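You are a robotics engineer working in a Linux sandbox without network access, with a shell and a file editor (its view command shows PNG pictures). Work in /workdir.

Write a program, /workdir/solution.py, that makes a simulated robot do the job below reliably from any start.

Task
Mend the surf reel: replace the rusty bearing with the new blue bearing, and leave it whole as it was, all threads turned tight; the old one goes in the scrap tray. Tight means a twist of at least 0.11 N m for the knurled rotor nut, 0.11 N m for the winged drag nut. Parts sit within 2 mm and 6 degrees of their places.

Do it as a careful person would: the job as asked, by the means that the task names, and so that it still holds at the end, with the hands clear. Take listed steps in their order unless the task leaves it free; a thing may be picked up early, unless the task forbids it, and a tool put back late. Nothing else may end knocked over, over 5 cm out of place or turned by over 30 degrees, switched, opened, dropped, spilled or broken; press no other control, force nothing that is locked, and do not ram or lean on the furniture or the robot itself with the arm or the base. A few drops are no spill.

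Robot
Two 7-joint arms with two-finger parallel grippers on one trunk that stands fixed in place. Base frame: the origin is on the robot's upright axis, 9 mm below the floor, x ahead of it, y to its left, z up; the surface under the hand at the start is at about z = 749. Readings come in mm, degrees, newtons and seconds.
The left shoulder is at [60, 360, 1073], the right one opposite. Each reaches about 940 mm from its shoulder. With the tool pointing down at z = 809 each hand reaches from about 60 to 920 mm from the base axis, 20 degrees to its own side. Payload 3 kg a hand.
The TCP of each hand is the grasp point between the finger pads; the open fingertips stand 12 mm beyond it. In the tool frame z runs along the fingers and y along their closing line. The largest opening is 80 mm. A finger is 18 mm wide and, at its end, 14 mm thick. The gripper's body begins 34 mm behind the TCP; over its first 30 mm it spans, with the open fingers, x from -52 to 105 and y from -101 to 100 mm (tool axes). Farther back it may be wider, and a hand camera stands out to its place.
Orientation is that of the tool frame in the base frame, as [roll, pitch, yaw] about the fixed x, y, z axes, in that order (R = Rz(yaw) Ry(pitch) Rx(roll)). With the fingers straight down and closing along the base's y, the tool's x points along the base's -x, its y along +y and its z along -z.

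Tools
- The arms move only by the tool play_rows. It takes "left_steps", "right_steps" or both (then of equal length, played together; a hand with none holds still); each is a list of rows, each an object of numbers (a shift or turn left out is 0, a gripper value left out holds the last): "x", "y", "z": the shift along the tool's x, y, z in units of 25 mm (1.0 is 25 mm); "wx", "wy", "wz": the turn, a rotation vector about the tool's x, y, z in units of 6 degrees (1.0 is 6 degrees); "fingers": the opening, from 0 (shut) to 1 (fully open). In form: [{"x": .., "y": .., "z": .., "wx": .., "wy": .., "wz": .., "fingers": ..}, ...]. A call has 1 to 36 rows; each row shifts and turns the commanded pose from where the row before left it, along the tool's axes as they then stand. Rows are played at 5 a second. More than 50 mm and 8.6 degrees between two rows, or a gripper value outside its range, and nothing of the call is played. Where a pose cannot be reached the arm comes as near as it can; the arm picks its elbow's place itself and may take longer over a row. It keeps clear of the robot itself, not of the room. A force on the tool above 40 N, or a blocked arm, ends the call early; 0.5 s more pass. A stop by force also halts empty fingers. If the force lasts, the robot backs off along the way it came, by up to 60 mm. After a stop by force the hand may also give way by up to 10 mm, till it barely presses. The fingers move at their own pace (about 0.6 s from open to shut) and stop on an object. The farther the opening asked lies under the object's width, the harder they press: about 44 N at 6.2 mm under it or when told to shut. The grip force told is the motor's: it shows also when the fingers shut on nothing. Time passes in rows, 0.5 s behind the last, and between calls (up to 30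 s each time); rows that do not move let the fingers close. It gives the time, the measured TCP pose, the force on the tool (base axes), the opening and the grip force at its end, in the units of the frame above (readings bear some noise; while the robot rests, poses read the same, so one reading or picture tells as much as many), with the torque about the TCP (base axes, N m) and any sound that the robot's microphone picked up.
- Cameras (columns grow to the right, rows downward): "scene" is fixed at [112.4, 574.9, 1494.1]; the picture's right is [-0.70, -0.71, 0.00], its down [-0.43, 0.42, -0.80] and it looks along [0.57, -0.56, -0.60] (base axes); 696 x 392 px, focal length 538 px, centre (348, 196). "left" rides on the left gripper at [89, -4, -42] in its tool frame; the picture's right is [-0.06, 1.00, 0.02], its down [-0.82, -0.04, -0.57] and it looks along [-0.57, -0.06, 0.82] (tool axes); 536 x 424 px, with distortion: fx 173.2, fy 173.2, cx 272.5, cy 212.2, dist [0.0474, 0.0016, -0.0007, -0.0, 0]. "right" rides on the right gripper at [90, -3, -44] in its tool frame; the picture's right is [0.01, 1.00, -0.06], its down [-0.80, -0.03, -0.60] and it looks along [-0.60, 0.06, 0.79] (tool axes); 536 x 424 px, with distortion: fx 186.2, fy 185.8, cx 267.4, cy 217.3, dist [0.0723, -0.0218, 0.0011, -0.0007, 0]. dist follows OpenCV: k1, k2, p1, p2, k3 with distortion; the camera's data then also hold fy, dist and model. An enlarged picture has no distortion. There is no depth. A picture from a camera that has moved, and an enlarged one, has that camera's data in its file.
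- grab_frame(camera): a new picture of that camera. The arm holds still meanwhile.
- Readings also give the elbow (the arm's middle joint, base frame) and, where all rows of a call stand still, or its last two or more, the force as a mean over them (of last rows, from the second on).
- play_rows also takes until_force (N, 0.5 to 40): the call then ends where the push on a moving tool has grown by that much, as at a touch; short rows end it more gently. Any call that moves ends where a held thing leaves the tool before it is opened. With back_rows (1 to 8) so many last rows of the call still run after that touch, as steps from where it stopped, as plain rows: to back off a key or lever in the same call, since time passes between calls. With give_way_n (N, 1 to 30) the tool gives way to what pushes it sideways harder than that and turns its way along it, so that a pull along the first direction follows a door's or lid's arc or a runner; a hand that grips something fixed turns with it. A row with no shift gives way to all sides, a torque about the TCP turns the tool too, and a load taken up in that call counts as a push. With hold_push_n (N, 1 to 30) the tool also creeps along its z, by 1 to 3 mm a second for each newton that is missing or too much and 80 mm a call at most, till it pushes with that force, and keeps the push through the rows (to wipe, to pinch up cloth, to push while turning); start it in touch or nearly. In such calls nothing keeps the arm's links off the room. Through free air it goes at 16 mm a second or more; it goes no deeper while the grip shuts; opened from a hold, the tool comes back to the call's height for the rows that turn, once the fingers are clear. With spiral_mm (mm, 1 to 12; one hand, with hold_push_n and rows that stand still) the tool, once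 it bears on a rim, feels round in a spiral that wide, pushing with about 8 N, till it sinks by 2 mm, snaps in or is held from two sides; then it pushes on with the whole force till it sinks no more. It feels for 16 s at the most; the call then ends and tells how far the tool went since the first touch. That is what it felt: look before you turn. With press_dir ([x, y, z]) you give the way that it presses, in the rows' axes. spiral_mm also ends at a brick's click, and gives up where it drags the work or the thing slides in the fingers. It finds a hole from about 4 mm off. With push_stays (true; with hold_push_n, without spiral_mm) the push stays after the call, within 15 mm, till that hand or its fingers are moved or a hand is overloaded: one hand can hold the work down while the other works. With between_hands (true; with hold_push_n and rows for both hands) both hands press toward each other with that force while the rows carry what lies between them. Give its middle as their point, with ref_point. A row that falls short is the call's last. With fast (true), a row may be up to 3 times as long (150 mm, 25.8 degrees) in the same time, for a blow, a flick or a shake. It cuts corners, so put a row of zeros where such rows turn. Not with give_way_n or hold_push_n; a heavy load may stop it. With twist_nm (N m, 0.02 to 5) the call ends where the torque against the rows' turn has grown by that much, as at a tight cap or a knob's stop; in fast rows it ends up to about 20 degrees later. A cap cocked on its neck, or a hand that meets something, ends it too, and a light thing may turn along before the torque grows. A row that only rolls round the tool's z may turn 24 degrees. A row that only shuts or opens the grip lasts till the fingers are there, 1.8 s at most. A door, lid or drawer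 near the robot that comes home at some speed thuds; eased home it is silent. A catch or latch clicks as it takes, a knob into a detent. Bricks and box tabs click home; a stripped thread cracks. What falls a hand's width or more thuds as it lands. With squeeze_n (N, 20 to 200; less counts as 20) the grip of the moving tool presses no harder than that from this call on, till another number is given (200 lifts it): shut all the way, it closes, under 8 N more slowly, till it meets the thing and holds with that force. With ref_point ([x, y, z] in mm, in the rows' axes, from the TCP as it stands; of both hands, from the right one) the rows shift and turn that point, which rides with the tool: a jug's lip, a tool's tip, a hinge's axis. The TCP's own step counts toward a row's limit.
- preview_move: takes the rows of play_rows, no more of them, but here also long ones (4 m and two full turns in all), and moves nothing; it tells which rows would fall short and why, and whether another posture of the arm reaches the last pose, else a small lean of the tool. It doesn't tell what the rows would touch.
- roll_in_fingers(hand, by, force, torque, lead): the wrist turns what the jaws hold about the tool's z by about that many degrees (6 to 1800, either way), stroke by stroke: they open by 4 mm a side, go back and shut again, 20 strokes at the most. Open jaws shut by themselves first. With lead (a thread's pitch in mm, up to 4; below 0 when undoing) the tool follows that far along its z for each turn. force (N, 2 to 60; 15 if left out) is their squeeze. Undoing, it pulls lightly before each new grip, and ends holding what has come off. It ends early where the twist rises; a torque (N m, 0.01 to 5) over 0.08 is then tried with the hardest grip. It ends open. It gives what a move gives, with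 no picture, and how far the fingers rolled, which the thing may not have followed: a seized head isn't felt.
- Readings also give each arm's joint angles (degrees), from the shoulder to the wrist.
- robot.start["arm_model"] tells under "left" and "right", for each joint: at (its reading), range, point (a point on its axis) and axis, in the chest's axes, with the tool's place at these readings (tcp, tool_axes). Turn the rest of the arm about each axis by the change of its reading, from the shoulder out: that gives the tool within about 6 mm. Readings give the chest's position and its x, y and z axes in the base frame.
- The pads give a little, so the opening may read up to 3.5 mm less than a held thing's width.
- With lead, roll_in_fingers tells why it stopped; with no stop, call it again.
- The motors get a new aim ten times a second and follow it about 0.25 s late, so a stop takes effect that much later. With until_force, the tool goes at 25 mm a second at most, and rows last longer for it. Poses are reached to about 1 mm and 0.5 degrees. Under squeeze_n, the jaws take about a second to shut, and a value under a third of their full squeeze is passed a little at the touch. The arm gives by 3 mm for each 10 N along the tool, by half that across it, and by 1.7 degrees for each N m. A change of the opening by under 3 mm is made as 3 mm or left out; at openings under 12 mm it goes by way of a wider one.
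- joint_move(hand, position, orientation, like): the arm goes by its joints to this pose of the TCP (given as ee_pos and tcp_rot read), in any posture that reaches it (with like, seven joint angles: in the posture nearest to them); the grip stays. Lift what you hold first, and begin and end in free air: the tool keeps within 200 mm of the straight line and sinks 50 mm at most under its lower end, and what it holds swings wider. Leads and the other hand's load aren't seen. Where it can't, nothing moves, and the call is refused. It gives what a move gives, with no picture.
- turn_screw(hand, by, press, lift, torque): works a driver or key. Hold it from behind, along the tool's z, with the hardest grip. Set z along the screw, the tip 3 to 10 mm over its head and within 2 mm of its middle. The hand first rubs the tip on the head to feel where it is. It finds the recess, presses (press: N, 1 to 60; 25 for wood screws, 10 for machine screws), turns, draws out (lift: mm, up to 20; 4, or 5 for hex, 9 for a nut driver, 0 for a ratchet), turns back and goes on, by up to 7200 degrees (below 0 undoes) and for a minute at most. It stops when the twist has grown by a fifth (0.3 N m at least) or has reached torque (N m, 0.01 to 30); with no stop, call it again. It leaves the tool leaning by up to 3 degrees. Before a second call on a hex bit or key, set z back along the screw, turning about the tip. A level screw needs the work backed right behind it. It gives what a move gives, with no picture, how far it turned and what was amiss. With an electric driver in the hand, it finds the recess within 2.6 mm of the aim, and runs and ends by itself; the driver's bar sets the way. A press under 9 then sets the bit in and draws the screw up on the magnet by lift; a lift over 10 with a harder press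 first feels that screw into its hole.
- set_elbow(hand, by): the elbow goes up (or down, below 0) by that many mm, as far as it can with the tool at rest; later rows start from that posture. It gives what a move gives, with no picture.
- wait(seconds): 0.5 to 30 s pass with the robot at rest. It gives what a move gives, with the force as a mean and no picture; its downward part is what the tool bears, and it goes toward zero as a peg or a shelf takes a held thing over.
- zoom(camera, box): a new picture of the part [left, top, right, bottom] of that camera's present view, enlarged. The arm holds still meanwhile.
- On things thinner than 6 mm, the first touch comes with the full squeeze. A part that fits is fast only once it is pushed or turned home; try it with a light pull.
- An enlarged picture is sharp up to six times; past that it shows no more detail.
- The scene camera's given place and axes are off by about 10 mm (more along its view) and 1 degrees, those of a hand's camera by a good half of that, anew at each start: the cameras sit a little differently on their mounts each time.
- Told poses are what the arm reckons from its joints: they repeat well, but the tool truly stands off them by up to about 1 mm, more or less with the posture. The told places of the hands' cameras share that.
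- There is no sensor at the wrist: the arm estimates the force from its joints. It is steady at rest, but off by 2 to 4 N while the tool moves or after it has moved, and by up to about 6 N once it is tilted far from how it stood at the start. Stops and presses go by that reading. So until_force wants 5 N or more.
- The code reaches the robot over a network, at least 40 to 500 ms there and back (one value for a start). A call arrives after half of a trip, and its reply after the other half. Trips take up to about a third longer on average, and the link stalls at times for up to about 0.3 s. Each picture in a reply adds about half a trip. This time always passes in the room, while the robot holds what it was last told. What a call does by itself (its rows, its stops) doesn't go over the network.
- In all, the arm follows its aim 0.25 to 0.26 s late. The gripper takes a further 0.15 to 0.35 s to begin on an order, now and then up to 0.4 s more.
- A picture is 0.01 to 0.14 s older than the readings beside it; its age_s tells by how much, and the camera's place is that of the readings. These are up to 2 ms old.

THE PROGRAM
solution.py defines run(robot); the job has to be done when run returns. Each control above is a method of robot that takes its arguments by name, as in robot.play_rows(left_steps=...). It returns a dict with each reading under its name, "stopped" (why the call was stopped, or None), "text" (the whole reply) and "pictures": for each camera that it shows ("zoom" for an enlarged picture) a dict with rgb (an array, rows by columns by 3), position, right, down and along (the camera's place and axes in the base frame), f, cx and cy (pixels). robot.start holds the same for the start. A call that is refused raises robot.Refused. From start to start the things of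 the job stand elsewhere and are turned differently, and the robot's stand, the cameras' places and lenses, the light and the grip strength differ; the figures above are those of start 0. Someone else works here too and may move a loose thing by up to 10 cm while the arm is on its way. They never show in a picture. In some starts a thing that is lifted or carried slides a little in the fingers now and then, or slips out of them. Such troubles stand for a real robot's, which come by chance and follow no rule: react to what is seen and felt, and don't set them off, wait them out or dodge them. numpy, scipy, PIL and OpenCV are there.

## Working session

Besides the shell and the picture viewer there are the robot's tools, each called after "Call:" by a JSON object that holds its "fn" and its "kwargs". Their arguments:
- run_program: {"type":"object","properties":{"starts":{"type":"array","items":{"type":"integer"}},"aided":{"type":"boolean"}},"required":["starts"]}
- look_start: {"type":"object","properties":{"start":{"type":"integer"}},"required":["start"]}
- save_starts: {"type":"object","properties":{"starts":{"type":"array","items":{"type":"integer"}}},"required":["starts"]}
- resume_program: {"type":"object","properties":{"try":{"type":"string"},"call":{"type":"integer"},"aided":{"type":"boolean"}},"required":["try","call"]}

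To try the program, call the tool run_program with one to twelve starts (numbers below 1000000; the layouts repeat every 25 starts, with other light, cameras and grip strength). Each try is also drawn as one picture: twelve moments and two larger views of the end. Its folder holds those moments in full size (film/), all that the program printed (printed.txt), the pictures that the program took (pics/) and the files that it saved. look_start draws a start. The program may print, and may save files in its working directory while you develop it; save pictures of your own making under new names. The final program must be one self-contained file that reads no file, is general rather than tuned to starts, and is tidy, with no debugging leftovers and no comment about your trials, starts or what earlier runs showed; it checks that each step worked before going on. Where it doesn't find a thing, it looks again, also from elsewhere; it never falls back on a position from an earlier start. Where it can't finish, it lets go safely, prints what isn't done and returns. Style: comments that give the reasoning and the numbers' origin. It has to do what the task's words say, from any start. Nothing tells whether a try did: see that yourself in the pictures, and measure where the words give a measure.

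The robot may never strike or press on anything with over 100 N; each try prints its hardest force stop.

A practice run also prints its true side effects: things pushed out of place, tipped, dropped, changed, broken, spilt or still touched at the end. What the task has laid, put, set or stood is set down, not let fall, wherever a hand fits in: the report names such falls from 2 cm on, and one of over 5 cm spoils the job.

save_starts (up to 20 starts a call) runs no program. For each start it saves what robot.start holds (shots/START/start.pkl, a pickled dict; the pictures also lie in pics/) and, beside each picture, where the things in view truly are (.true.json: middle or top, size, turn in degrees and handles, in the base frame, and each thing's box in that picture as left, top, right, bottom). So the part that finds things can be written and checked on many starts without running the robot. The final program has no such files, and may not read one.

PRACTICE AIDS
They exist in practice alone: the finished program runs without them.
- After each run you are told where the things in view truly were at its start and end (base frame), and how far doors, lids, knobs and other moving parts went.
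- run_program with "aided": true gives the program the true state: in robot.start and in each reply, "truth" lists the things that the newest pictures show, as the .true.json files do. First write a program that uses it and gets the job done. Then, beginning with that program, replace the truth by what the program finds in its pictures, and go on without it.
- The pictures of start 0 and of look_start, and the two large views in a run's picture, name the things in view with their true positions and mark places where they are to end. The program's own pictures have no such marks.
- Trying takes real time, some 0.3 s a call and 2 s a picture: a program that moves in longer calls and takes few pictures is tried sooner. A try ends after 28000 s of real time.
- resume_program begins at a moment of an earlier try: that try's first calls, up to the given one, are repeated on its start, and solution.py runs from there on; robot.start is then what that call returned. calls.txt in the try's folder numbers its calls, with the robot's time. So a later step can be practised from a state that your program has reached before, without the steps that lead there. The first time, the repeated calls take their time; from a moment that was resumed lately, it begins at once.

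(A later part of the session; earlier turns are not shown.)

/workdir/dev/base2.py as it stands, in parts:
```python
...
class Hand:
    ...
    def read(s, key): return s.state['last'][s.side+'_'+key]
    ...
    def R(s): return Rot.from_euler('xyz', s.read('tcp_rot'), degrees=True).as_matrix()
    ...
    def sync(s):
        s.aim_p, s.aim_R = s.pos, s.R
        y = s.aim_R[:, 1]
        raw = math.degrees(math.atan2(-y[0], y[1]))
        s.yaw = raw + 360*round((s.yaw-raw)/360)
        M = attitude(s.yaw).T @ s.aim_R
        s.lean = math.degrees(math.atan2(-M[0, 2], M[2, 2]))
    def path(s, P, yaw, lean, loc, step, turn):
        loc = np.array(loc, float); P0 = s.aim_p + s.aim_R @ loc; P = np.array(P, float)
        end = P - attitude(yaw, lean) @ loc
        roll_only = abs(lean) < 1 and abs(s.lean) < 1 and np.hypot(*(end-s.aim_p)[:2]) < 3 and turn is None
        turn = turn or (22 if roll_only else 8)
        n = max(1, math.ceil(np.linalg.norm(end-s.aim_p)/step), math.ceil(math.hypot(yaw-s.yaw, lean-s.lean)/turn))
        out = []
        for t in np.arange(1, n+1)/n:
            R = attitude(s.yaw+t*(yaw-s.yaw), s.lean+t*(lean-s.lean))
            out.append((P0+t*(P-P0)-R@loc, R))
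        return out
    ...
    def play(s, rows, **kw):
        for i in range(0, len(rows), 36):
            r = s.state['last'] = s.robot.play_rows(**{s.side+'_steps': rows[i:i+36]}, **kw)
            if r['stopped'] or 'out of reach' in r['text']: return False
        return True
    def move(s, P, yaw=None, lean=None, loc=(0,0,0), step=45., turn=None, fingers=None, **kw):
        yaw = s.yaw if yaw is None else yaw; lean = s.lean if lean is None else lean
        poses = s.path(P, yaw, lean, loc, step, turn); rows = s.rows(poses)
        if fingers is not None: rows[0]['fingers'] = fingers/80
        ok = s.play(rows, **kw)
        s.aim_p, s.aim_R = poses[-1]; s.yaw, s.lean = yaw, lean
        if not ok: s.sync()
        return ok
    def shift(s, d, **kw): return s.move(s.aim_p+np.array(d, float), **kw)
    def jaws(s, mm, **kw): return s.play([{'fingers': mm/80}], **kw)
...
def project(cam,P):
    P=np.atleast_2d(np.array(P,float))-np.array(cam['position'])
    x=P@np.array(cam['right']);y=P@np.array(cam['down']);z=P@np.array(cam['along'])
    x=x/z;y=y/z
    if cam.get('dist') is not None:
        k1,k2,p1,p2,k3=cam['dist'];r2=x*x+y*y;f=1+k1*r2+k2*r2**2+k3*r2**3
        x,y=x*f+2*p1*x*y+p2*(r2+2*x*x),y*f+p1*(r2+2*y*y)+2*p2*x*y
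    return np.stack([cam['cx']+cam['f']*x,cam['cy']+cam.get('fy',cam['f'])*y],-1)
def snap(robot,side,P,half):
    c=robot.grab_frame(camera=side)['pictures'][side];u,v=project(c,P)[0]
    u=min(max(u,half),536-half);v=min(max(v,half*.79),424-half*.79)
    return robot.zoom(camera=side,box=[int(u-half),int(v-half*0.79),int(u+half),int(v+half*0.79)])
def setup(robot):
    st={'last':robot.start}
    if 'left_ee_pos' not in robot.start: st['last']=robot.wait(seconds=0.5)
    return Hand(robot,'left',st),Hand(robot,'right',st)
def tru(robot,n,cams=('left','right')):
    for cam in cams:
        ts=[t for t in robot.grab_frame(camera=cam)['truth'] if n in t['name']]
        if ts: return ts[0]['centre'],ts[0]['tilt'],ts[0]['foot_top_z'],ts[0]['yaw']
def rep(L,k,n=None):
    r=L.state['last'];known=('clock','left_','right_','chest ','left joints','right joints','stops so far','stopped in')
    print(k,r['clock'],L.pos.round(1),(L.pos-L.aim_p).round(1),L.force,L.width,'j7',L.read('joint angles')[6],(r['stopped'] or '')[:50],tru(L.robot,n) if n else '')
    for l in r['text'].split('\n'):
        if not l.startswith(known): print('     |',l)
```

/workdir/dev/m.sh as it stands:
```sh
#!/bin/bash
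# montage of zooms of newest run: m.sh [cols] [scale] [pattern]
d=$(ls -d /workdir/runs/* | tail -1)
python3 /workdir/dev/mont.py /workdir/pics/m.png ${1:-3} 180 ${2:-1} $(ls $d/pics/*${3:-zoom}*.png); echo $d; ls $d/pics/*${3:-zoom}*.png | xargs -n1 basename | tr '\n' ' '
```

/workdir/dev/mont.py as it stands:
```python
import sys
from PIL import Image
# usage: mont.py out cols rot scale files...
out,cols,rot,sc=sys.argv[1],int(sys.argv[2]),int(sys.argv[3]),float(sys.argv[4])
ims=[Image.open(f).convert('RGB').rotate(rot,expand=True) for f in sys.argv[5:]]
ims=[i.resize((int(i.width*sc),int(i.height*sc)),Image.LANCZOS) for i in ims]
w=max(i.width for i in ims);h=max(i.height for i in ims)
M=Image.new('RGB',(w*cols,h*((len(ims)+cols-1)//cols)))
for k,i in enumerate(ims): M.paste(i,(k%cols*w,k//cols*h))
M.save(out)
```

```bash
cd /workdir && cat > dev/e1.py <<'E'
def run(robot):
    L,Rr=setup(robot);L.yaw=-100;L.sync()
    A=np.array([599.2,84.2,749]);T=749;Z=np.array([0,0,1.])
    L.move(A+Z*190,-90,25,loc=(5,0,12));L.move(A+Z*210,0,0)
    for name,P,op in (('clicker',[470,-19],26),('shim',[529,-14],32)):
        P=np.array(P+[T])
        L.move(P+Z*200,0,0,fingers=op);L.move(P+Z*30);L.move(P+Z*12.8,-90,step=8,turn=22);L.jaws(0,squeeze_n=20);L.jaws(op);L.move(P+Z*12.8,0);L.jaws(0,squeeze_n=30);rep(L,'grip',name)
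        L.move(P+Z*200);L.move(A+Z*200)
        for off in ((0,0),(0.6,0),(1.2,0),(-1.2,0),(0,1.2),(0,-1.8),(1.8,0),(2.5,0)):
            o=np.array(off+(0,))
            L.move(A+o+Z*182);e0=(L.pos-A)[:2].round(1)
            ok=L.move(A+o+Z*171,step=1.5,until_force=6);print(name,off,e0,ok,(L.pos-A).round(1),L.force,tru(robot,name)[1:3] if not ok else '')
            L.move(L.aim_p+Z*12)
        snap(robot,'left',A+Z*168,40)
        L.move(A+Z*182,0,0);L.move(A+Z*171,step=1.5,until_force=6);L.move(A+Z*142,step=4,until_force=6);L.move(A+Z*131.5,step=1.5,until_force=6);rep(L,'seat',name)
        L.jaws(op);L.move(A+Z*200);rep(L,'up',name)
E
cat dev/base2.py dev/e1.py > solution.py; tail -1 runs/039_start0/calls.txt
```

```text
838 1161.2 s grab_frame
```

Call:
{"fn": "resume_program", "kwargs": {"try": "039_start0", "call": 838, "aided": true}}

```text
start 0: the program crashed; ended at 1168 s after 5 calls; force stops 1, the hardest at 40 N; side effects: none; picture: runs/040_start0/film.png
truly, at the start (base frame, mm): blue bearing middle [453.0, 65.0, 754.0], turned -21.0 degrees; surf reel rotor middle [607.0, 84.0, 861.0], turned -89.0 degrees; surf reel spool middle [599.0, 84.0, 881.0], turned -89.0 degrees; winged drag nut middle [599.0, 84.0, 915.0], turned -89.0 degrees; scrap tray top [666.0, -88.0, 753.0], turned -97.0 degrees
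truly, at the end (base frame, mm): surf reel rotor middle [607.0, 83.0, 861.0], turned -102.0 degrees; clicker gear middle [470.0, -19.0, 752.0], turned -89.0 degrees; red spool shim middle [529.0, -14.0, 751.0], turned -90.0 degrees; surf reel spool middle [490.0, 200.0, 773.0], turned -89.0 degrees; knurled rotor nut middle [599.0, 84.0, 861.0], turned -61.0 degrees; winged drag nut middle [560.0, 200.0, 758.0], turned 0.0 degrees; rusty bearing middle [663.0, -89.0, 758.0], turned -84.0 degrees; scrap tray top [668.0, -89.0, 753.0], turned -97.0 degrees; scrap tray middle [668.0, -89.0, 760.0], turned -97.0 degrees; pawl spring middle [619.0, 333.0, 753.0], turned -167.0 degrees; gear cover middle [655.0, -363.0, 768.0], turned -112.0 degrees; gear bridge middle [445.0, -410.0, 786.0], turned -110.0 degrees; pinion gear middle [479.0, -505.0, 756.0], turned -137.0 degrees; brass drive gear middle [428.0, -517.0, 754.0], turned -64.0 degrees; red sealed bearing middle [606.0, -508.0, 754.0], turned -85.0 degrees; surf reel leaflet middle [905.0, 20.0, 881.0], turned -78.0 degrees
Traceback (most recent call last):
  File "solution.py", line 98, in run
    L.move(P+Z*200,0,0,fingers=op);L.move(P+Z*30);L.move(P+Z*12.8,-90,step=8,turn=22);L.jaws(0,squeeze_n=20);L.jaws(op);L.move(P+Z*12.8,0);L.jaws(0,squeeze_n=30);rep(L,'grip',name)
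                                                  ~~~~~~^^^^^^^^^^^^^^^^^^^^^^^^^^^^^
  File "solution.py", line 55, in move
    ok = s.play(rows, **kw)
  File "solution.py", line 48, in play
    r = s.state['last'] = s.robot.play_rows(**{s.side+'_steps': rows[i:i+36]}, **kw)
                          ~~~~~~~~~~~~~~~~~^^^^^^^^^^^^^^^^^^^^^^^^^^^^^^^^^^^^^^^^^
Refused: row 1 steps farther than a row can; nothing moved
```

```bash
cd /workdir && head -3 $(ls -d runs/* | tail -1)/printed.txt | cut -c1-300;dev/m.sh 3
```

```text
Traceback (most recent call last):
/workdir/runs/040_start0ls: cannot access '/workdir/runs/040_start0/pics/*zoom*.png': No such file or directory
Traceback (most recent call last):
  File "/workdir/dev/mont.py", line 7, in <module>
    w=max(i.width for i in ims);h=max(i.height for i in ims)
ValueError: max() iterable argument is empty
ls: cannot access '/workdir/runs/040_start0/pics/*zoom*.png': No such file or directory
basename: missing operand
Try 'basename --help' for more information.
```

View /workdir/pics/m.png

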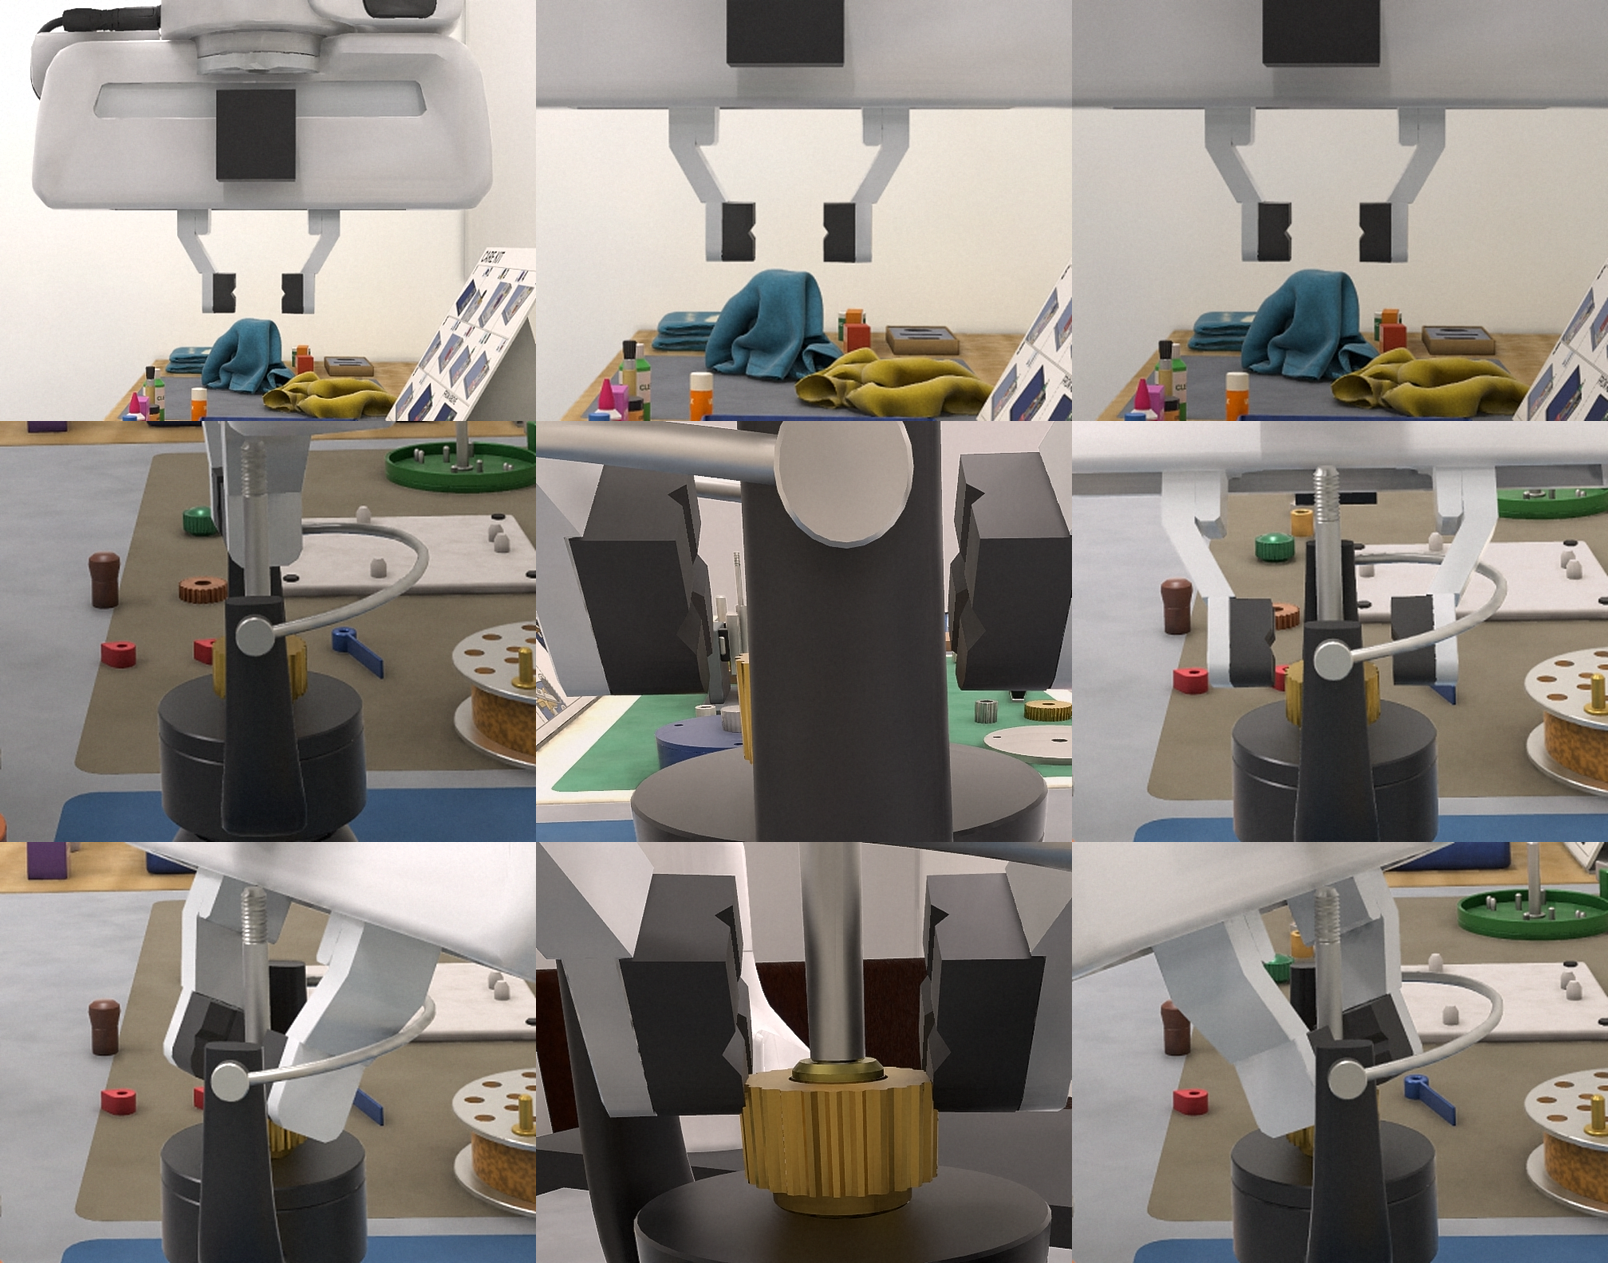

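```bash
cd /workdir && sed -i 's/L.move(P+Z\*12.8,-90,step=8,turn=22)/L.move(P+Z*12.8,step=8);L.move(P+Z*12.8,-90)/' dev/e1.py && sed -i 's/np.hypot(\*(end-s.aim_p)\[:2\]) < 3/np.linalg.norm(end-s.aim_p) < 1/' dev/base2.py && cat dev/base2.py dev/e1.py > solution.py
```

```text
(no output)
```

Call:
{"fn": "resume_program", "kwargs": {"try": "039_start0", "call": 838, "aided": true}}

```text
start 0: the program ran to its end; ended at 1270 s after 103 calls; force stops 1, the hardest at 40 N; side effects: none; picture: runs/041_start0/film.png
truly, at the start (base frame, mm): blue bearing middle [453.0, 65.0, 754.0], turned -21.0 degrees; surf reel rotor middle [607.0, 84.0, 861.0], turned -89.0 degrees; surf reel spool middle [599.0, 84.0, 881.0], turned -89.0 degrees; winged drag nut middle [599.0, 84.0, 915.0], turned -89.0 degrees; scrap tray top [666.0, -88.0, 753.0], turned -97.0 degrees
truly, at the end (base frame, mm): surf reel rotor middle [607.0, 88.0, 861.0], turned -68.0 degrees; clicker gear middle [599.0, 84.0, 873.0], turned -90.0 degrees; red spool shim middle [599.0, 84.0, 878.0], turned -49.0 degrees; surf reel spool middle [490.0, 200.0, 773.0], turned -89.0 degrees; knurled rotor nut middle [599.0, 84.0, 861.0], turned -61.0 degrees; winged drag nut middle [560.0, 200.0, 758.0], turned 0.0 degrees; rusty bearing middle [663.0, -89.0, 758.0], turned -84.0 degrees; scrap tray top [668.0, -89.0, 753.0], turned -97.0 degrees; scrap tray middle [668.0, -89.0, 760.0], turned -97.0 degrees; pawl spring middle [619.0, 333.0, 753.0], turned -167.0 degrees; surf reel leaflet middle [905.0, 20.0, 881.0], turned -78.0 degrees; fly reel spool middle [717.0, 354.0, 769.0], turned -131.0 degrees; gear bridge middle [445.0, -410.0, 786.0], turned -110.0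 degrees; red pawl middle [571.0, 435.0, 753.0], turned -19.0 degrees; pinion gear middle [479.0, -505.0, 756.0], turned -137.0 degrees; pawl spring middle [636.0, 432.0, 753.0], turned -160.0 degrees
grip 1176.7 [470.4 -19.7 762.3] [ 0.4 -0.7  0.5] [ 0.3 -0.4  1.4] 14.2 j7 55.6  ([470.0, -20.0, 752.0], 0, [749.0, 755.0], -89.0)
clicker (0, 0) [0.8 0.2] True [  0.2   0.3 170.7] [-1.2  1.6  0. ] 
clicker (0.6, 0) [1.4 0.4] False [  1.5  -0.2 179.2] [-0.6  1.5  0.6] (2, [914.0, 921.0])
clicker (1.2, 0) [1.3 0.3] False [1.200e+00 1.000e-01 1.783e+02] [-0.7  0.6  1.8] (7, [913.0, 921.0])
clicker (-1.2, 0) [-1.9  0.4] False [ -1.8   0.5 179.3] [ 0.6 -0.6  1.8] (5, [914.0, 922.0])
clicker (0, 1.2) [0.1 0.9] True [  0.    0.4 170.7] [-0.3 -1.3  3.4] 
clicker (0, -1.8) [ 0.1 -2.2] False [  0.3  -2.1 179. ] [-1.  -0.8  2.8] (5, [914.0, 921.0])
clicker (1.8, 0) [ 1.8 -0.6] False [ 1.100e+00 -1.000e-01  1.778e+02] [1.2 1.7 1. ] (7, [913.0, 921.0])
clicker (2.5, 0) [2.8 0.2] False [  3.1   0.2 178.5] [0.8 1.8 2.5] (7, [913.0, 921.0])
seat 1215.2 [599.5  84.1 883.2] [ 0.3 -0.1  2.7] [-0.3  2.4  6.7] 14.2 j7 33.3  ([599.0, 84.0, 873.0], 5, [869.0, 877.0], -90.0)
up 1217.7 [599.6  83.9 948.7] [ 0.4 -0.3 -0.3] [0.5 0.4 0.5] 26.2 j7 31.6  ([599.0, 84.0, 873.0], 0, [870.0, 876.0], -90.0)
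grip 1229.0 [528.7 -16.8 761.9] [-0.2  0.  -0.3] [-0.7 -0.8  1.6] 20.3 j7 15.0  ([527.0, -16.0, 751.0], 0, [749.0, 754.0], -90.0)
shim (0, 0) [-0.7  1.5] False [ -0.8   1.5 178.7] [-0.5  0.7  2. ] (1, [914.0, 920.0])
shim (0.6, 0) [0.2 0. ] True [  0.6  -0.5 170.7] [-0.6  1.3  2.3] 
shim (1.2, 0) [1.6 0.2] True [  1.   -0.2 170.4] [0.6 0.6 2.2] 
shim (-1.2, 0) [-1.2 -0.3] False [ -1.1  -0.3 178.9] [-0.1  0.   2.1] (1, [914.0, 920.0])
shim (0, 1.2) [-0.3  1.1] False [ -0.4   1.5 178.3] [-1.8  0.7  1.8] (2, [914.0, 920.0])
shim (0, -1.8) [ 0.4 -1.4] True [  0.3  -1.1 171.6] [2.8 3.4 1.9] 
shim (1.8, 0) [ 1.7 -0.5] False [  1.5  -0.5 178. ] [-0.2  0.6  1.9] (1, [914.0, 919.0])
shim (2.5, 0) [2.8 0.7] False [  2.8   0.8 178.6] [0.5 1.2 2.3] (1, [915.0, 920.0])
seat 1268.3 [600.   84.3 913.8] [0. 0. 0.] [1.9 2.2 0.5] 20.3 j7 33.7 stopped in row 4 (left hand): the force on the too ([599.0, 84.0, 903.0], 1, [901.0, 906.0], -49.0)
up 1270.2 [598.4  83.3 948.5] [-0.8 -0.9 -0.5] [-0.3 -0.1  0.9] 32.3 j7 32.2  ([599.0, 84.0, 878.0], 0, [876.0, 881.0], -49.0)
```

```bash
cd /workdir && head -3 $(ls -d runs/* | tail -1)/printed.txt | cut -c1-300
```

```text
grip 1176.7 [470.4 -19.7 762.3] [ 0.4 -0.7  0.5] [ 0.3 -0.4  1.4] 14.2 j7 55.6  ([470.0, -20.0, 752.0], 0, [749.0, 755.0], -89.0)
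clicker (0, 0) [0.8 0.2] True [  0.2   0.3 170.7] [-1.2  1.6  0. ] 
clicker (0.6, 0) [1.4 0.4] False [  1.5  -0.2 179.2] [-0.6  1.5  0.6] (2, [914.0, 921.0])
```

```bash
cd /workdir && cat > dev/e1.py <<'E'
def run(robot):
    L,Rr=setup(robot);L.yaw=0;L.sync()
    A=np.array([599.2,84.2,749]);T=749;Z=np.array([0,0,1.])
    P=np.array([490,200,T]);name='reel spool'
    L.move(P+Z*200,0,0,fingers=72);L.move(P+Z*70);L.move(P+Z*51,step=8);L.jaws(0,squeeze_n=30);rep(L,'grip',name)
    L.move(P+Z*240);L.move(A+Z*240);L.move(A+Z*200,step=15)
    for off in ((0,0),(1.2,0),(0,-1.8),(2.5,0)):
        o=np.array(off+(0,))
        L.move(A+o+Z*198);e0=(L.pos-A)[:2].round(1)
        ok=L.move(A+o+Z*185,step=1.5,until_force=6);print(name,off,e0,ok,(L.pos-A).round(1),L.force,tru(robot,name)[1:3] if not ok else '')
        if off[0]<2: L.move(L.aim_p+Z*14)
    L.play([{}]*3,hold_push_n=8,spiral_mm=4);L.sync();rep(L,'spiral',name)
    L.move(A+Z*154,0,0,step=2,until_force=8);rep(L,'seat',name);L.jaws(72);L.move(A+Z*210);rep(L,'up','reel rotor')
    P=np.array([560,200,T]);name='winged'
    L.move(P+Z*200,0,0,fingers=30);L.move(P+Z*40);snap(robot,'left',P+Z*10,45);L.move(P+Z*24.5,step=8);L.jaws(0,squeeze_n=30);rep(L,'grip',name)
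    L.move(P+Z*210);L.move(A+Z*210);L.move(A+Z*194,step=8);snap(robot,'left',A+Z*170,50)
    for off in ((0,0),(1.2,0),(0,-1.8),(2.5,0),(0,0)):
        o=np.array(off+(0,))
        L.move(A+o+Z*194);e0=(L.pos-A)[:2].round(1)
        ok=L.move(A+o+Z*183,step=1.5,until_force=6);print(name,off,e0,ok,(L.pos-A).round(1),L.force,tru(robot,name))
        if off!=(0,0) or L.state.get('n'): pass
        L.state['n']=L.state.get('n',0)+1
        if L.state['n']<5: L.move(L.aim_p+Z*8)
    snap(robot,'left',A+Z*170,50)
E
cat dev/base2.py dev/e1.py > solution.py; tail -1 runs/041_start0/calls.txt
```

```text
941 1270.2 s grab_frame
```

Call:
{"fn": "resume_program", "kwargs": {"try": "041_start0", "call": 941, "aided": true}}

```text
start 0: the program ran to its end; ended at 1330 s after 60 calls; force stops 1, the hardest at 40 N; side effects: surf knob is still touched; picture: runs/042_start0/film.png
truly, at the start (base frame, mm): blue bearing middle [453.0, 65.0, 754.0], turned -21.0 degrees; surf reel rotor middle [607.0, 84.0, 861.0], turned -89.0 degrees; surf reel spool middle [599.0, 84.0, 881.0], turned -89.0 degrees; winged drag nut middle [599.0, 84.0, 915.0], turned -89.0 degrees; scrap tray top [666.0, -88.0, 753.0], turned -97.0 degrees
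truly, at the end (base frame, mm): surf reel rotor middle [607.0, 88.0, 861.0], turned -68.0 degrees; surf reel spool middle [599.0, 84.0, 881.0], turned -89.0 degrees; winged drag nut middle [599.0, 84.0, 921.0], turned 0.0 degrees; rusty bearing middle [663.0, -89.0, 758.0], turned -84.0 degrees; scrap tray top [668.0, -89.0, 753.0], turned -97.0 degrees; scrap tray middle [668.0, -89.0, 760.0], turned -97.0 degrees; pawl spring middle [619.0, 333.0, 753.0], turned -167.0 degrees; surf reel leaflet middle [905.0, 20.0, 881.0], turned -78.0 degrees; fly reel spool middle [717.0, 354.0, 769.0], turned -131.0 degrees; red pawl middle [571.0, 435.0, 753.0], turned -19.0 degrees; gear bridge middle [445.0, -410.0, 786.0], turned -110.0 degrees; pawl spring middle [636.0, 432.0, 753.0], turned -160.0 degrees; pinion gear middle [479.0, -505.0, 756.0], turned -137.0 degrees; brass drive gear middle [428.0, -517.0, 754.0], turned -64.0 degrees; gear cover middle [655.0, -363.0, 768.0], turned -112.0 degrees; red sealed bearing middle [606.0, -508.0, 754.0], turned -85.0 degrees
grip 1275.5 [490.9 200.7 800.4] [0.9 0.7 0.4] [-0.7  1.6 -0.3] 54.1 j7 29.1  ([490.0, 201.0, 773.0], 0, [749.0, 798.0], -89.0)
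reel spool (0, 0) [0.5 0. ] True [1.000e-01 8.000e-01 1.858e+02] [1.6 1.8 1.2] 
reel spool (1.2, 0) [1.5 0.4] True [  1.2   0.4 185.9] [-0.2  1.4 -0.1] 
reel spool (0, -1.8) [ 0.3 -1.6] True [  0.3  -0.6 186.1] [1.3 2.9 2.9] 
reel spool (2.5, 0) [2.5 0.4] False [  2.9   0.5 193.1] [ 0.5 -0.3  2.1] (1, [890.0, 940.0])
spiral 1299.5 [599.8  84.7 908. ] [0. 0. 0.] [-1.5 -0.5  3.3] 53.9 j7 33.5 stopped in row 3 (left hand): it sank and bears ag ([599.0, 84.0, 881.0], 1, [856.0, 907.0], -88.0)
     | the left tool went since the first touch: [-2.4, -0.1, -34.0]
seat 1301.0 [599.9  84.6 908. ] [0. 0. 0.] [-0.7 -0.2  2.5] 53.9 j7 33.5 stopped in row 3 (left hand): the force on the too ([599.0, 84.0, 881.0], 1, [856.0, 907.0], -88.0)
up 1303.2 [599.9  84.1 958.6] [ 0.7 -0.1 -0.4] [ 0.1 -0.1 -0.9] 71.8 j7 32.0  ([607.0, 88.0, 861.0], 0, [833.0, 889.0], -68.0)
grip 1309.1 [559.1 200.2 773.1] [-0.9  0.2 -0.4] [-0.3 -0.3  1.1] 6.1 j7 26.2  ([560.0, 200.0, 758.0], 0, [749.0, 768.0], 0.0)
winged (0, 0) [0.1 0.4] False [-1.000e-01  4.000e-01  1.894e+02] [ 1.2  0.6 -0.6] ([600.0, 84.0, 923.0], 0, [914.0, 933.0], 0.0)
winged (1.2, 0) [2. 0.] False [  1.9   0.2 190.1] [0.1 0.3 0.9] ([602.0, 84.0, 924.0], 0, [915.0, 934.0], 0.0)
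winged (0, -1.8) [-0.5 -2.4] False [ -0.5  -2.2 190. ] [ 1.  -0.6  2.9] ([599.0, 82.0, 924.0], 0, [915.0, 934.0], 0.0)
winged (2.5, 0) [3.2 0.1] False [  3.2  -0.2 190.1] [0.7 1.  1.2] ([603.0, 84.0, 924.0], 0, [915.0, 934.0], 0.0)
winged (0, 0) [-0.4  0. ] False [ -0.8   0.  186.9] [ 0.6 -0.9  0.1] ([599.0, 84.0, 921.0], 0, [911.0, 931.0], 0.0)
```

```bash
cd /workdir && head -3 $(ls -d runs/* | tail -1)/printed.txt | cut -c1-300;dev/m.sh 3
```

```text
grip 1275.5 [490.9 200.7 800.4] [0.9 0.7 0.4] [-0.7  1.6 -0.3] 54.1 j7 29.1  ([490.0, 201.0, 773.0], 0, [749.0, 798.0], -89.0)
reel spool (0, 0) [0.5 0. ] True [1.000e-01 8.000e-01 1.858e+02] [1.6 1.8 1.2] 
reel spool (1.2, 0) [1.5 0.4] True [  1.2   0.4 185.9] [-0.2  1.4 -0.1] 
/workdir/runs/042_start0
1065_zoom.png 1073_zoom.png 1094_zoom.png 
```

View /workdir/pics/m.png

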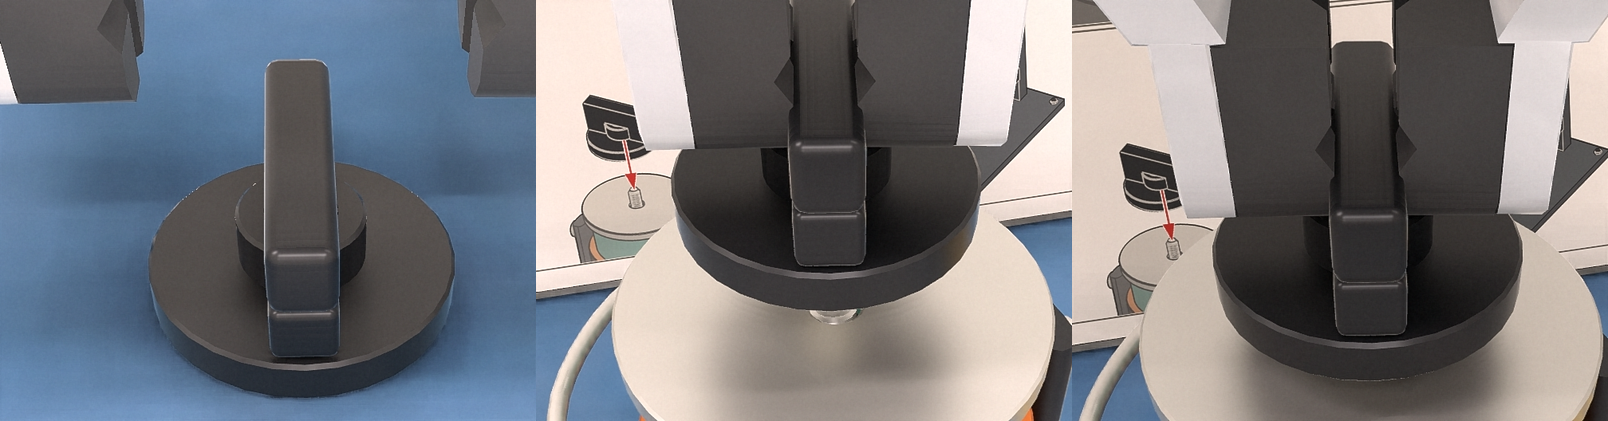

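```bash
cd /workdir && cat > dev/e1.py <<'E'
def run(robot):
    L,Rr=setup(robot);L.yaw=0;L.sync()
    A=np.array([599.2,84.2,749]);T=749;Z=np.array([0,0,1.])
    z=186.6
    L.jaws(0,squeeze_n=20)
    def tq(): return robot.wait(seconds=.5)['left_torque'][2]
    for k in range(15):
        L.move(A+Z*(z-0.2),0,0)
        ok=L.move(A+Z*(z-0.7),-180,turn=None if k<10 else 6,twist_nm=0.2);z-=.5 if ok else 0
        t=tq();y=L.yaw;w=L.width;e=(L.pos-A).round(1);txt=L.state['last']['stopped']
        L.jaws(44);t2=tq()
        print(k,ok,round(y),w,e,t,t2,txt and txt[:60],tru(robot,'winged')[2:])
        if not ok and k>9: break
        L.move(A+Z*z,0);L.jaws(0)
    for tw,f in ((0.2,20),(0.3,20),(0.3,200),(0.5,200)):
        L.jaws(0,squeeze_n=f);y0=L.yaw
        ok=L.move(L.aim_p,y0-25,turn=3,twist_nm=tw);t=tq();w=L.width;y=L.yaw;txt=L.state['last']['text'].split('\n')[0]
        L.jaws(20);t2=tq();print(tw,f,ok,round(y0),round(y),w,t,t2,txt[:100],tru(robot,'winged')[2:],tru(robot,'reel spool'),tru(robot,'reel rotor')[3])
        L.move(L.aim_p,y0)
    L.shift([0,0,60])
E
cat dev/base2.py dev/e1.py > solution.py; tail -1 runs/042_start0/calls.txt
```

```text
1001 1330.4 s zoom
```

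Call:
{"fn": "resume_program", "kwargs": {"try": "042_start0", "call": 1001, "aided": true}}

```text
start 0: the program ran to its end; ended at 1519 s after 140 calls; force stops 0; side effects: none; picture: runs/043_start0/film.png
truly, at the start (base frame, mm): blue bearing middle [453.0, 65.0, 754.0], turned -21.0 degrees; surf reel rotor middle [607.0, 84.0, 861.0], turned -89.0 degrees; surf reel spool middle [599.0, 84.0, 881.0], turned -89.0 degrees; winged drag nut middle [599.0, 84.0, 915.0], turned -89.0 degrees; scrap tray top [666.0, -88.0, 753.0], turned -97.0 degrees
truly, at the end (base frame, mm): surf reel rotor middle [607.0, 88.0, 861.0], turned -68.0 degrees; surf reel spool middle [599.0, 84.0, 881.0], turned -89.0 degrees; winged drag nut middle [599.0, 84.0, 916.0], turned 148.0 degrees; rusty bearing middle [663.0, -89.0, 758.0], turned -84.0 degrees; scrap tray top [668.0, -89.0, 753.0], turned -97.0 degrees; scrap tray middle [668.0, -89.0, 760.0], turned -97.0 degrees; surf reel leaflet middle [905.0, 20.0, 881.0], turned -78.0 degrees; pawl spring middle [619.0, 333.0, 753.0], turned -167.0 degrees; fly reel spool middle [717.0, 354.0, 769.0], turned -131.0 degrees; gear bridge middle [445.0, -410.0, 786.0], turned -110.0 degrees; pinion gear middle [479.0, -505.0, 756.0], turned -137.0 degrees; brass drive gear middle [428.0, -517.0, 754.0], turned -64.0 degrees; gear cover middle [655.0, -363.0, 768.0], turned -112.0 degrees; red sealed bearing middle [606.0, -508.0, 754.0], turned -85.0 degrees; red pawl middle [571.0, 435.0, 753.0], turned -19.0 degrees; pawl spring middle [636.0, 432.0, 753.0], turned -160.0 degrees
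0 True -180 6.1 [  0.6   0.3 186.5] 0.28 0.42 None ([911.0, 930.0], 180.0)
1 False -7 6.4 [4.000e-01 1.000e-01 1.854e+02] 0.04 0.02 stopped in row 2 (left hand): the torque grew by the amount  ([911.0, 930.0], 173.0)
2 True -180 6.2 [-5.000e-01  1.000e-01  1.858e+02] 0.05 0.18 None ([910.0, 929.0], -1.0)
3 True -180 6.6 [-5.000e-01 -1.000e-01  1.846e+02] 0.31 0.38 None ([910.0, 929.0], 179.0)
4 True -180 6.6 [-3.00e-01  1.00e-01  1.84e+02] 0.18 0.31 None ([909.0, 928.0], 0.0)
5 False -12 6.4 [ -0.3   0.  183.9] 0.12 0.11 stopped in row 2 (left hand): the torque grew by the amount  ([909.0, 928.0], -12.0)
6 True -180 6.4 [ -0.6  -0.2 184. ] 0.17 0.12 None ([909.0, 928.0], 179.0)
7 True -180 6.1 [-7.000e-01 -1.000e-01  1.831e+02] 0.13 0.01 None ([908.0, 927.0], -1.0)
8 True -180 6.6 [ -0.9   0.  182.4] 0.26 0.21 None ([908.0, 927.0], 179.0)
9 False -40 6.4 [  0.   -0.3 182.4] 0.05 0.06 stopped in row 3 (left hand): the held thing left the tool;  ([908.0, 927.0], 133.0)
10 True -180 6.4 [-5.000e-01  1.000e-01  1.823e+02] 0.25 0.18 None ([907.0, 926.0], -1.0)
11 True -180 6.4 [ -0.7   0.  182.4] 0.23 0.25 None ([907.0, 926.0], 180.0)
12 False -7 6.2 [  0.2   0.  182.7] 0.23 0.22 stopped in row 3 (left hand): the torque grew by the amount  ([907.0, 926.0], 173.0)
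0.2 20 True -7 -32 6.2 0.0 0.02 clock: 1486.8 ([907.0, 926.0], 148.0) ([599.0, 84.0, 881.0], 0, [856.0, 905.0], -89.0) -68.0
0.3 20 True -7 -32 6.2 0.24 0.25 clock: 1495.5 ([907.0, 926.0], 148.0) ([599.0, 84.0, 881.0], 0, [856.0, 905.0], -89.0) -68.0
0.3 200 True -7 -32 6.1 -0.03 -0.03 clock: 1503.8 ([907.0, 926.0], 148.0) ([599.0, 84.0, 881.0], 0, [856.0, 905.0], -89.0) -68.0
0.5 200 True -7 -32 6.1 0.21 0.03 clock: 1513.0 ([907.0, 926.0], 148.0) ([599.0, 84.0, 881.0], 0, [856.0, 905.0], -89.0) -68.0
```

```bash
cd /workdir && cat > dev/e1.py <<'E'
def run(robot):
    L,Rr=setup(robot);L.yaw=0;L.sync()
    A=np.array([599.2,84.2,749]);T=749;Z=np.array([0,0,1.])
    z=182
    L.move(A+Z*200,-32,0,fingers=30);L.move(A+Z*z,step=8);L.jaws(0,squeeze_n=20);L.move(A+Z*z,-180)
    def show(k):
        r=L.state['last'];y=L.R[:,1];ym=math.degrees(math.atan2(-y[0],y[1]))
        extra=[l for l in r['text'].split('\n') if not l.startswith(('clock','left_','right_','chest','left j','right j','stops'))]
        print(k,round(L.yaw),round(ym,1),L.width,L.read('grasp_force'),L.read('torque')[2],tru(robot,'winged')[2:],extra)
    show('a')
    for rnd in range(3):
        L.jaws(44);L.move(A+Z*(z-.5*rnd),0);L.jaws(0)
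        for y in range(-30,-181,-30):
            L.move(L.aim_p,y,turn=8);show(y)
            if L.width>8: break
        if L.width>8: break
    t=L.read('torque')[2];L.jaws(44);show('open')
E
cat dev/base2.py dev/e1.py > solution.py; tail -1 runs/043_start0/calls.txt
```

```text
1141 1519.3 s play_rows
```

Call:
{"fn": "resume_program", "kwargs": {"try": "043_start0", "call": 1141, "aided": true}}

```text
start 0: the program ran to its end; ended at 1568 s after 42 calls; force stops 0; side effects: none; picture: runs/044_start0/film.png
truly, at the start (base frame, mm): blue bearing middle [453.0, 65.0, 754.0], turned -21.0 degrees; surf reel rotor middle [607.0, 84.0, 861.0], turned -89.0 degrees; surf reel spool middle [599.0, 84.0, 881.0], turned -89.0 degrees; winged drag nut middle [599.0, 84.0, 915.0], turned -89.0 degrees; scrap tray top [666.0, -88.0, 753.0], turned -97.0 degrees
truly, at the end (base frame, mm): surf reel rotor middle [607.0, 88.0, 861.0], turned -68.0 degrees; surf reel spool middle [599.0, 84.0, 881.0], turned -94.0 degrees; winged drag nut middle [599.0, 84.0, 915.0], turned -5.0 degrees; rusty bearing middle [663.0, -89.0, 758.0], turned -84.0 degrees; scrap tray top [668.0, -89.0, 753.0], turned -97.0 degrees; scrap tray middle [668.0, -89.0, 760.0], turned -97.0 degrees; pawl spring middle [619.0, 333.0, 753.0], turned -167.0 degrees; surf reel leaflet middle [905.0, 20.0, 881.0], turned -78.0 degrees; fly reel spool middle [717.0, 354.0, 769.0], turned -131.0 degrees; red pawl middle [571.0, 435.0, 753.0], turned -19.0 degrees; pawl spring middle [636.0, 432.0, 753.0], turned -160.0 degrees; gear bridge middle [445.0, -410.0, 786.0], turned -110.0 degrees; pinion gear middle [479.0, -505.0, 756.0], turned -137.0 degrees; brass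 drive gear middle [428.0, -517.0, 754.0], turned -64.0 degrees; gear cover middle [655.0, -363.0, 768.0], turned -112.0 degrees; red sealed bearing middle [606.0, -508.0, 754.0], turned -85.0 degrees
a -180 179.9 6.1 39.0 0.15 ([906.0, 925.0], 0.0) []
-30 -30 -30.0 6.2 26.0 0.21 ([906.0, 925.0], -30.0) []
-60 -60 -59.8 6.2 25.8 0.13 ([906.0, 925.0], -60.0) []
-90 -90 -90.1 6.2 26.2 0.11 ([906.0, 925.0], -90.0) []
-120 -120 -119.8 6.2 26.0 0.12 ([906.0, 925.0], -120.0) []
-150 -150 -149.9 6.2 25.8 0.03 ([906.0, 925.0], -150.0) []
-180 -180 -180.0 6.2 25.9 0.2 ([906.0, 925.0], -180.0) []
-30 -30 -30.0 6.2 23.4 0.19 ([906.0, 925.0], 150.0) []
-60 -60 -60.0 6.2 23.5 0.1 ([906.0, 925.0], 120.0) []
-90 -90 -90.0 6.2 23.3 0.08 ([906.0, 925.0], 90.0) []
-120 -120 -120.1 6.2 23.1 -0.07 ([906.0, 925.0], 60.0) []
-150 -150 -150.0 6.2 23.7 0.19 ([906.0, 925.0], 30.0) []
-180 -180 -180.0 6.2 24.0 0.1 ([905.0, 924.0], 0.0) []
-30 -30 -29.0 14.9 22.0 0.66 ([906.0, 925.0], -4.0) []
open -30 -29.9 43.8 0.0 0.13 ([906.0, 925.0], -5.0) []
```

```bash
cd /workdir && cat > dev/ortho.py <<'E'
import sys,pickle,json,glob,numpy as np,cv2
sys.path.insert(0,'dev')
from base2 import project
from PIL import Image
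def truth(n):
    o={}
    for f in glob.glob(f'shots/{n}/**/*.true.json',recursive=True):
        d=json.load(open(f)); d=d if isinstance(d,list) else d.get('things',d)
        for t in d: o.setdefault(t['name'],t)
    return o
if __name__=='__main__':
  tiles=[]
  for n in map(int,sys.argv[1:]):
    s=pickle.load(open(f'shots/{n}/start.pkl','rb'));t=truth(n)
    T=t['blue bearing']['foot_top_z'][0];A=t['surf reel spool']['centre']
    xs=np.arange(1100,250,-2.);ys=np.arange(520,-520,-2.)
    P=np.stack(list(np.meshgrid(xs,ys,indexing='ij'))+[np.full((len(xs),len(ys)),T)],-1).reshape(-1,3)
    side='left' if A[1]>0 else 'right';c=s['pictures'][side];uv=project(c,P).reshape(len(xs),len(ys),2).astype(np.float32)
    im=cv2.remap(np.array(c['rgb']),uv[...,0],uv[...,1],cv2.INTER_LINEAR)
    for k,v in t.items():
        p=v.get('centre') or v.get('top');cv2.circle(im,(int((520-p[1])/2),int((1100-p[0])/2)),3,(255,0,255),1)
    cv2.putText(im,str(n),(5,20),0,.7,(255,255,0),2);tiles.append(im)
  while len(tiles)%3: tiles.append(tiles[0]*0)
  Image.fromarray(np.vstack([np.hstack(tiles[i:i+3]) for i in range(0,len(tiles),3)])).save('pics/m.png')
E
python3 dev/ortho.py 0 1 2 3 4 5 6 7 8 9 10 11
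```

```text
(no output)
```

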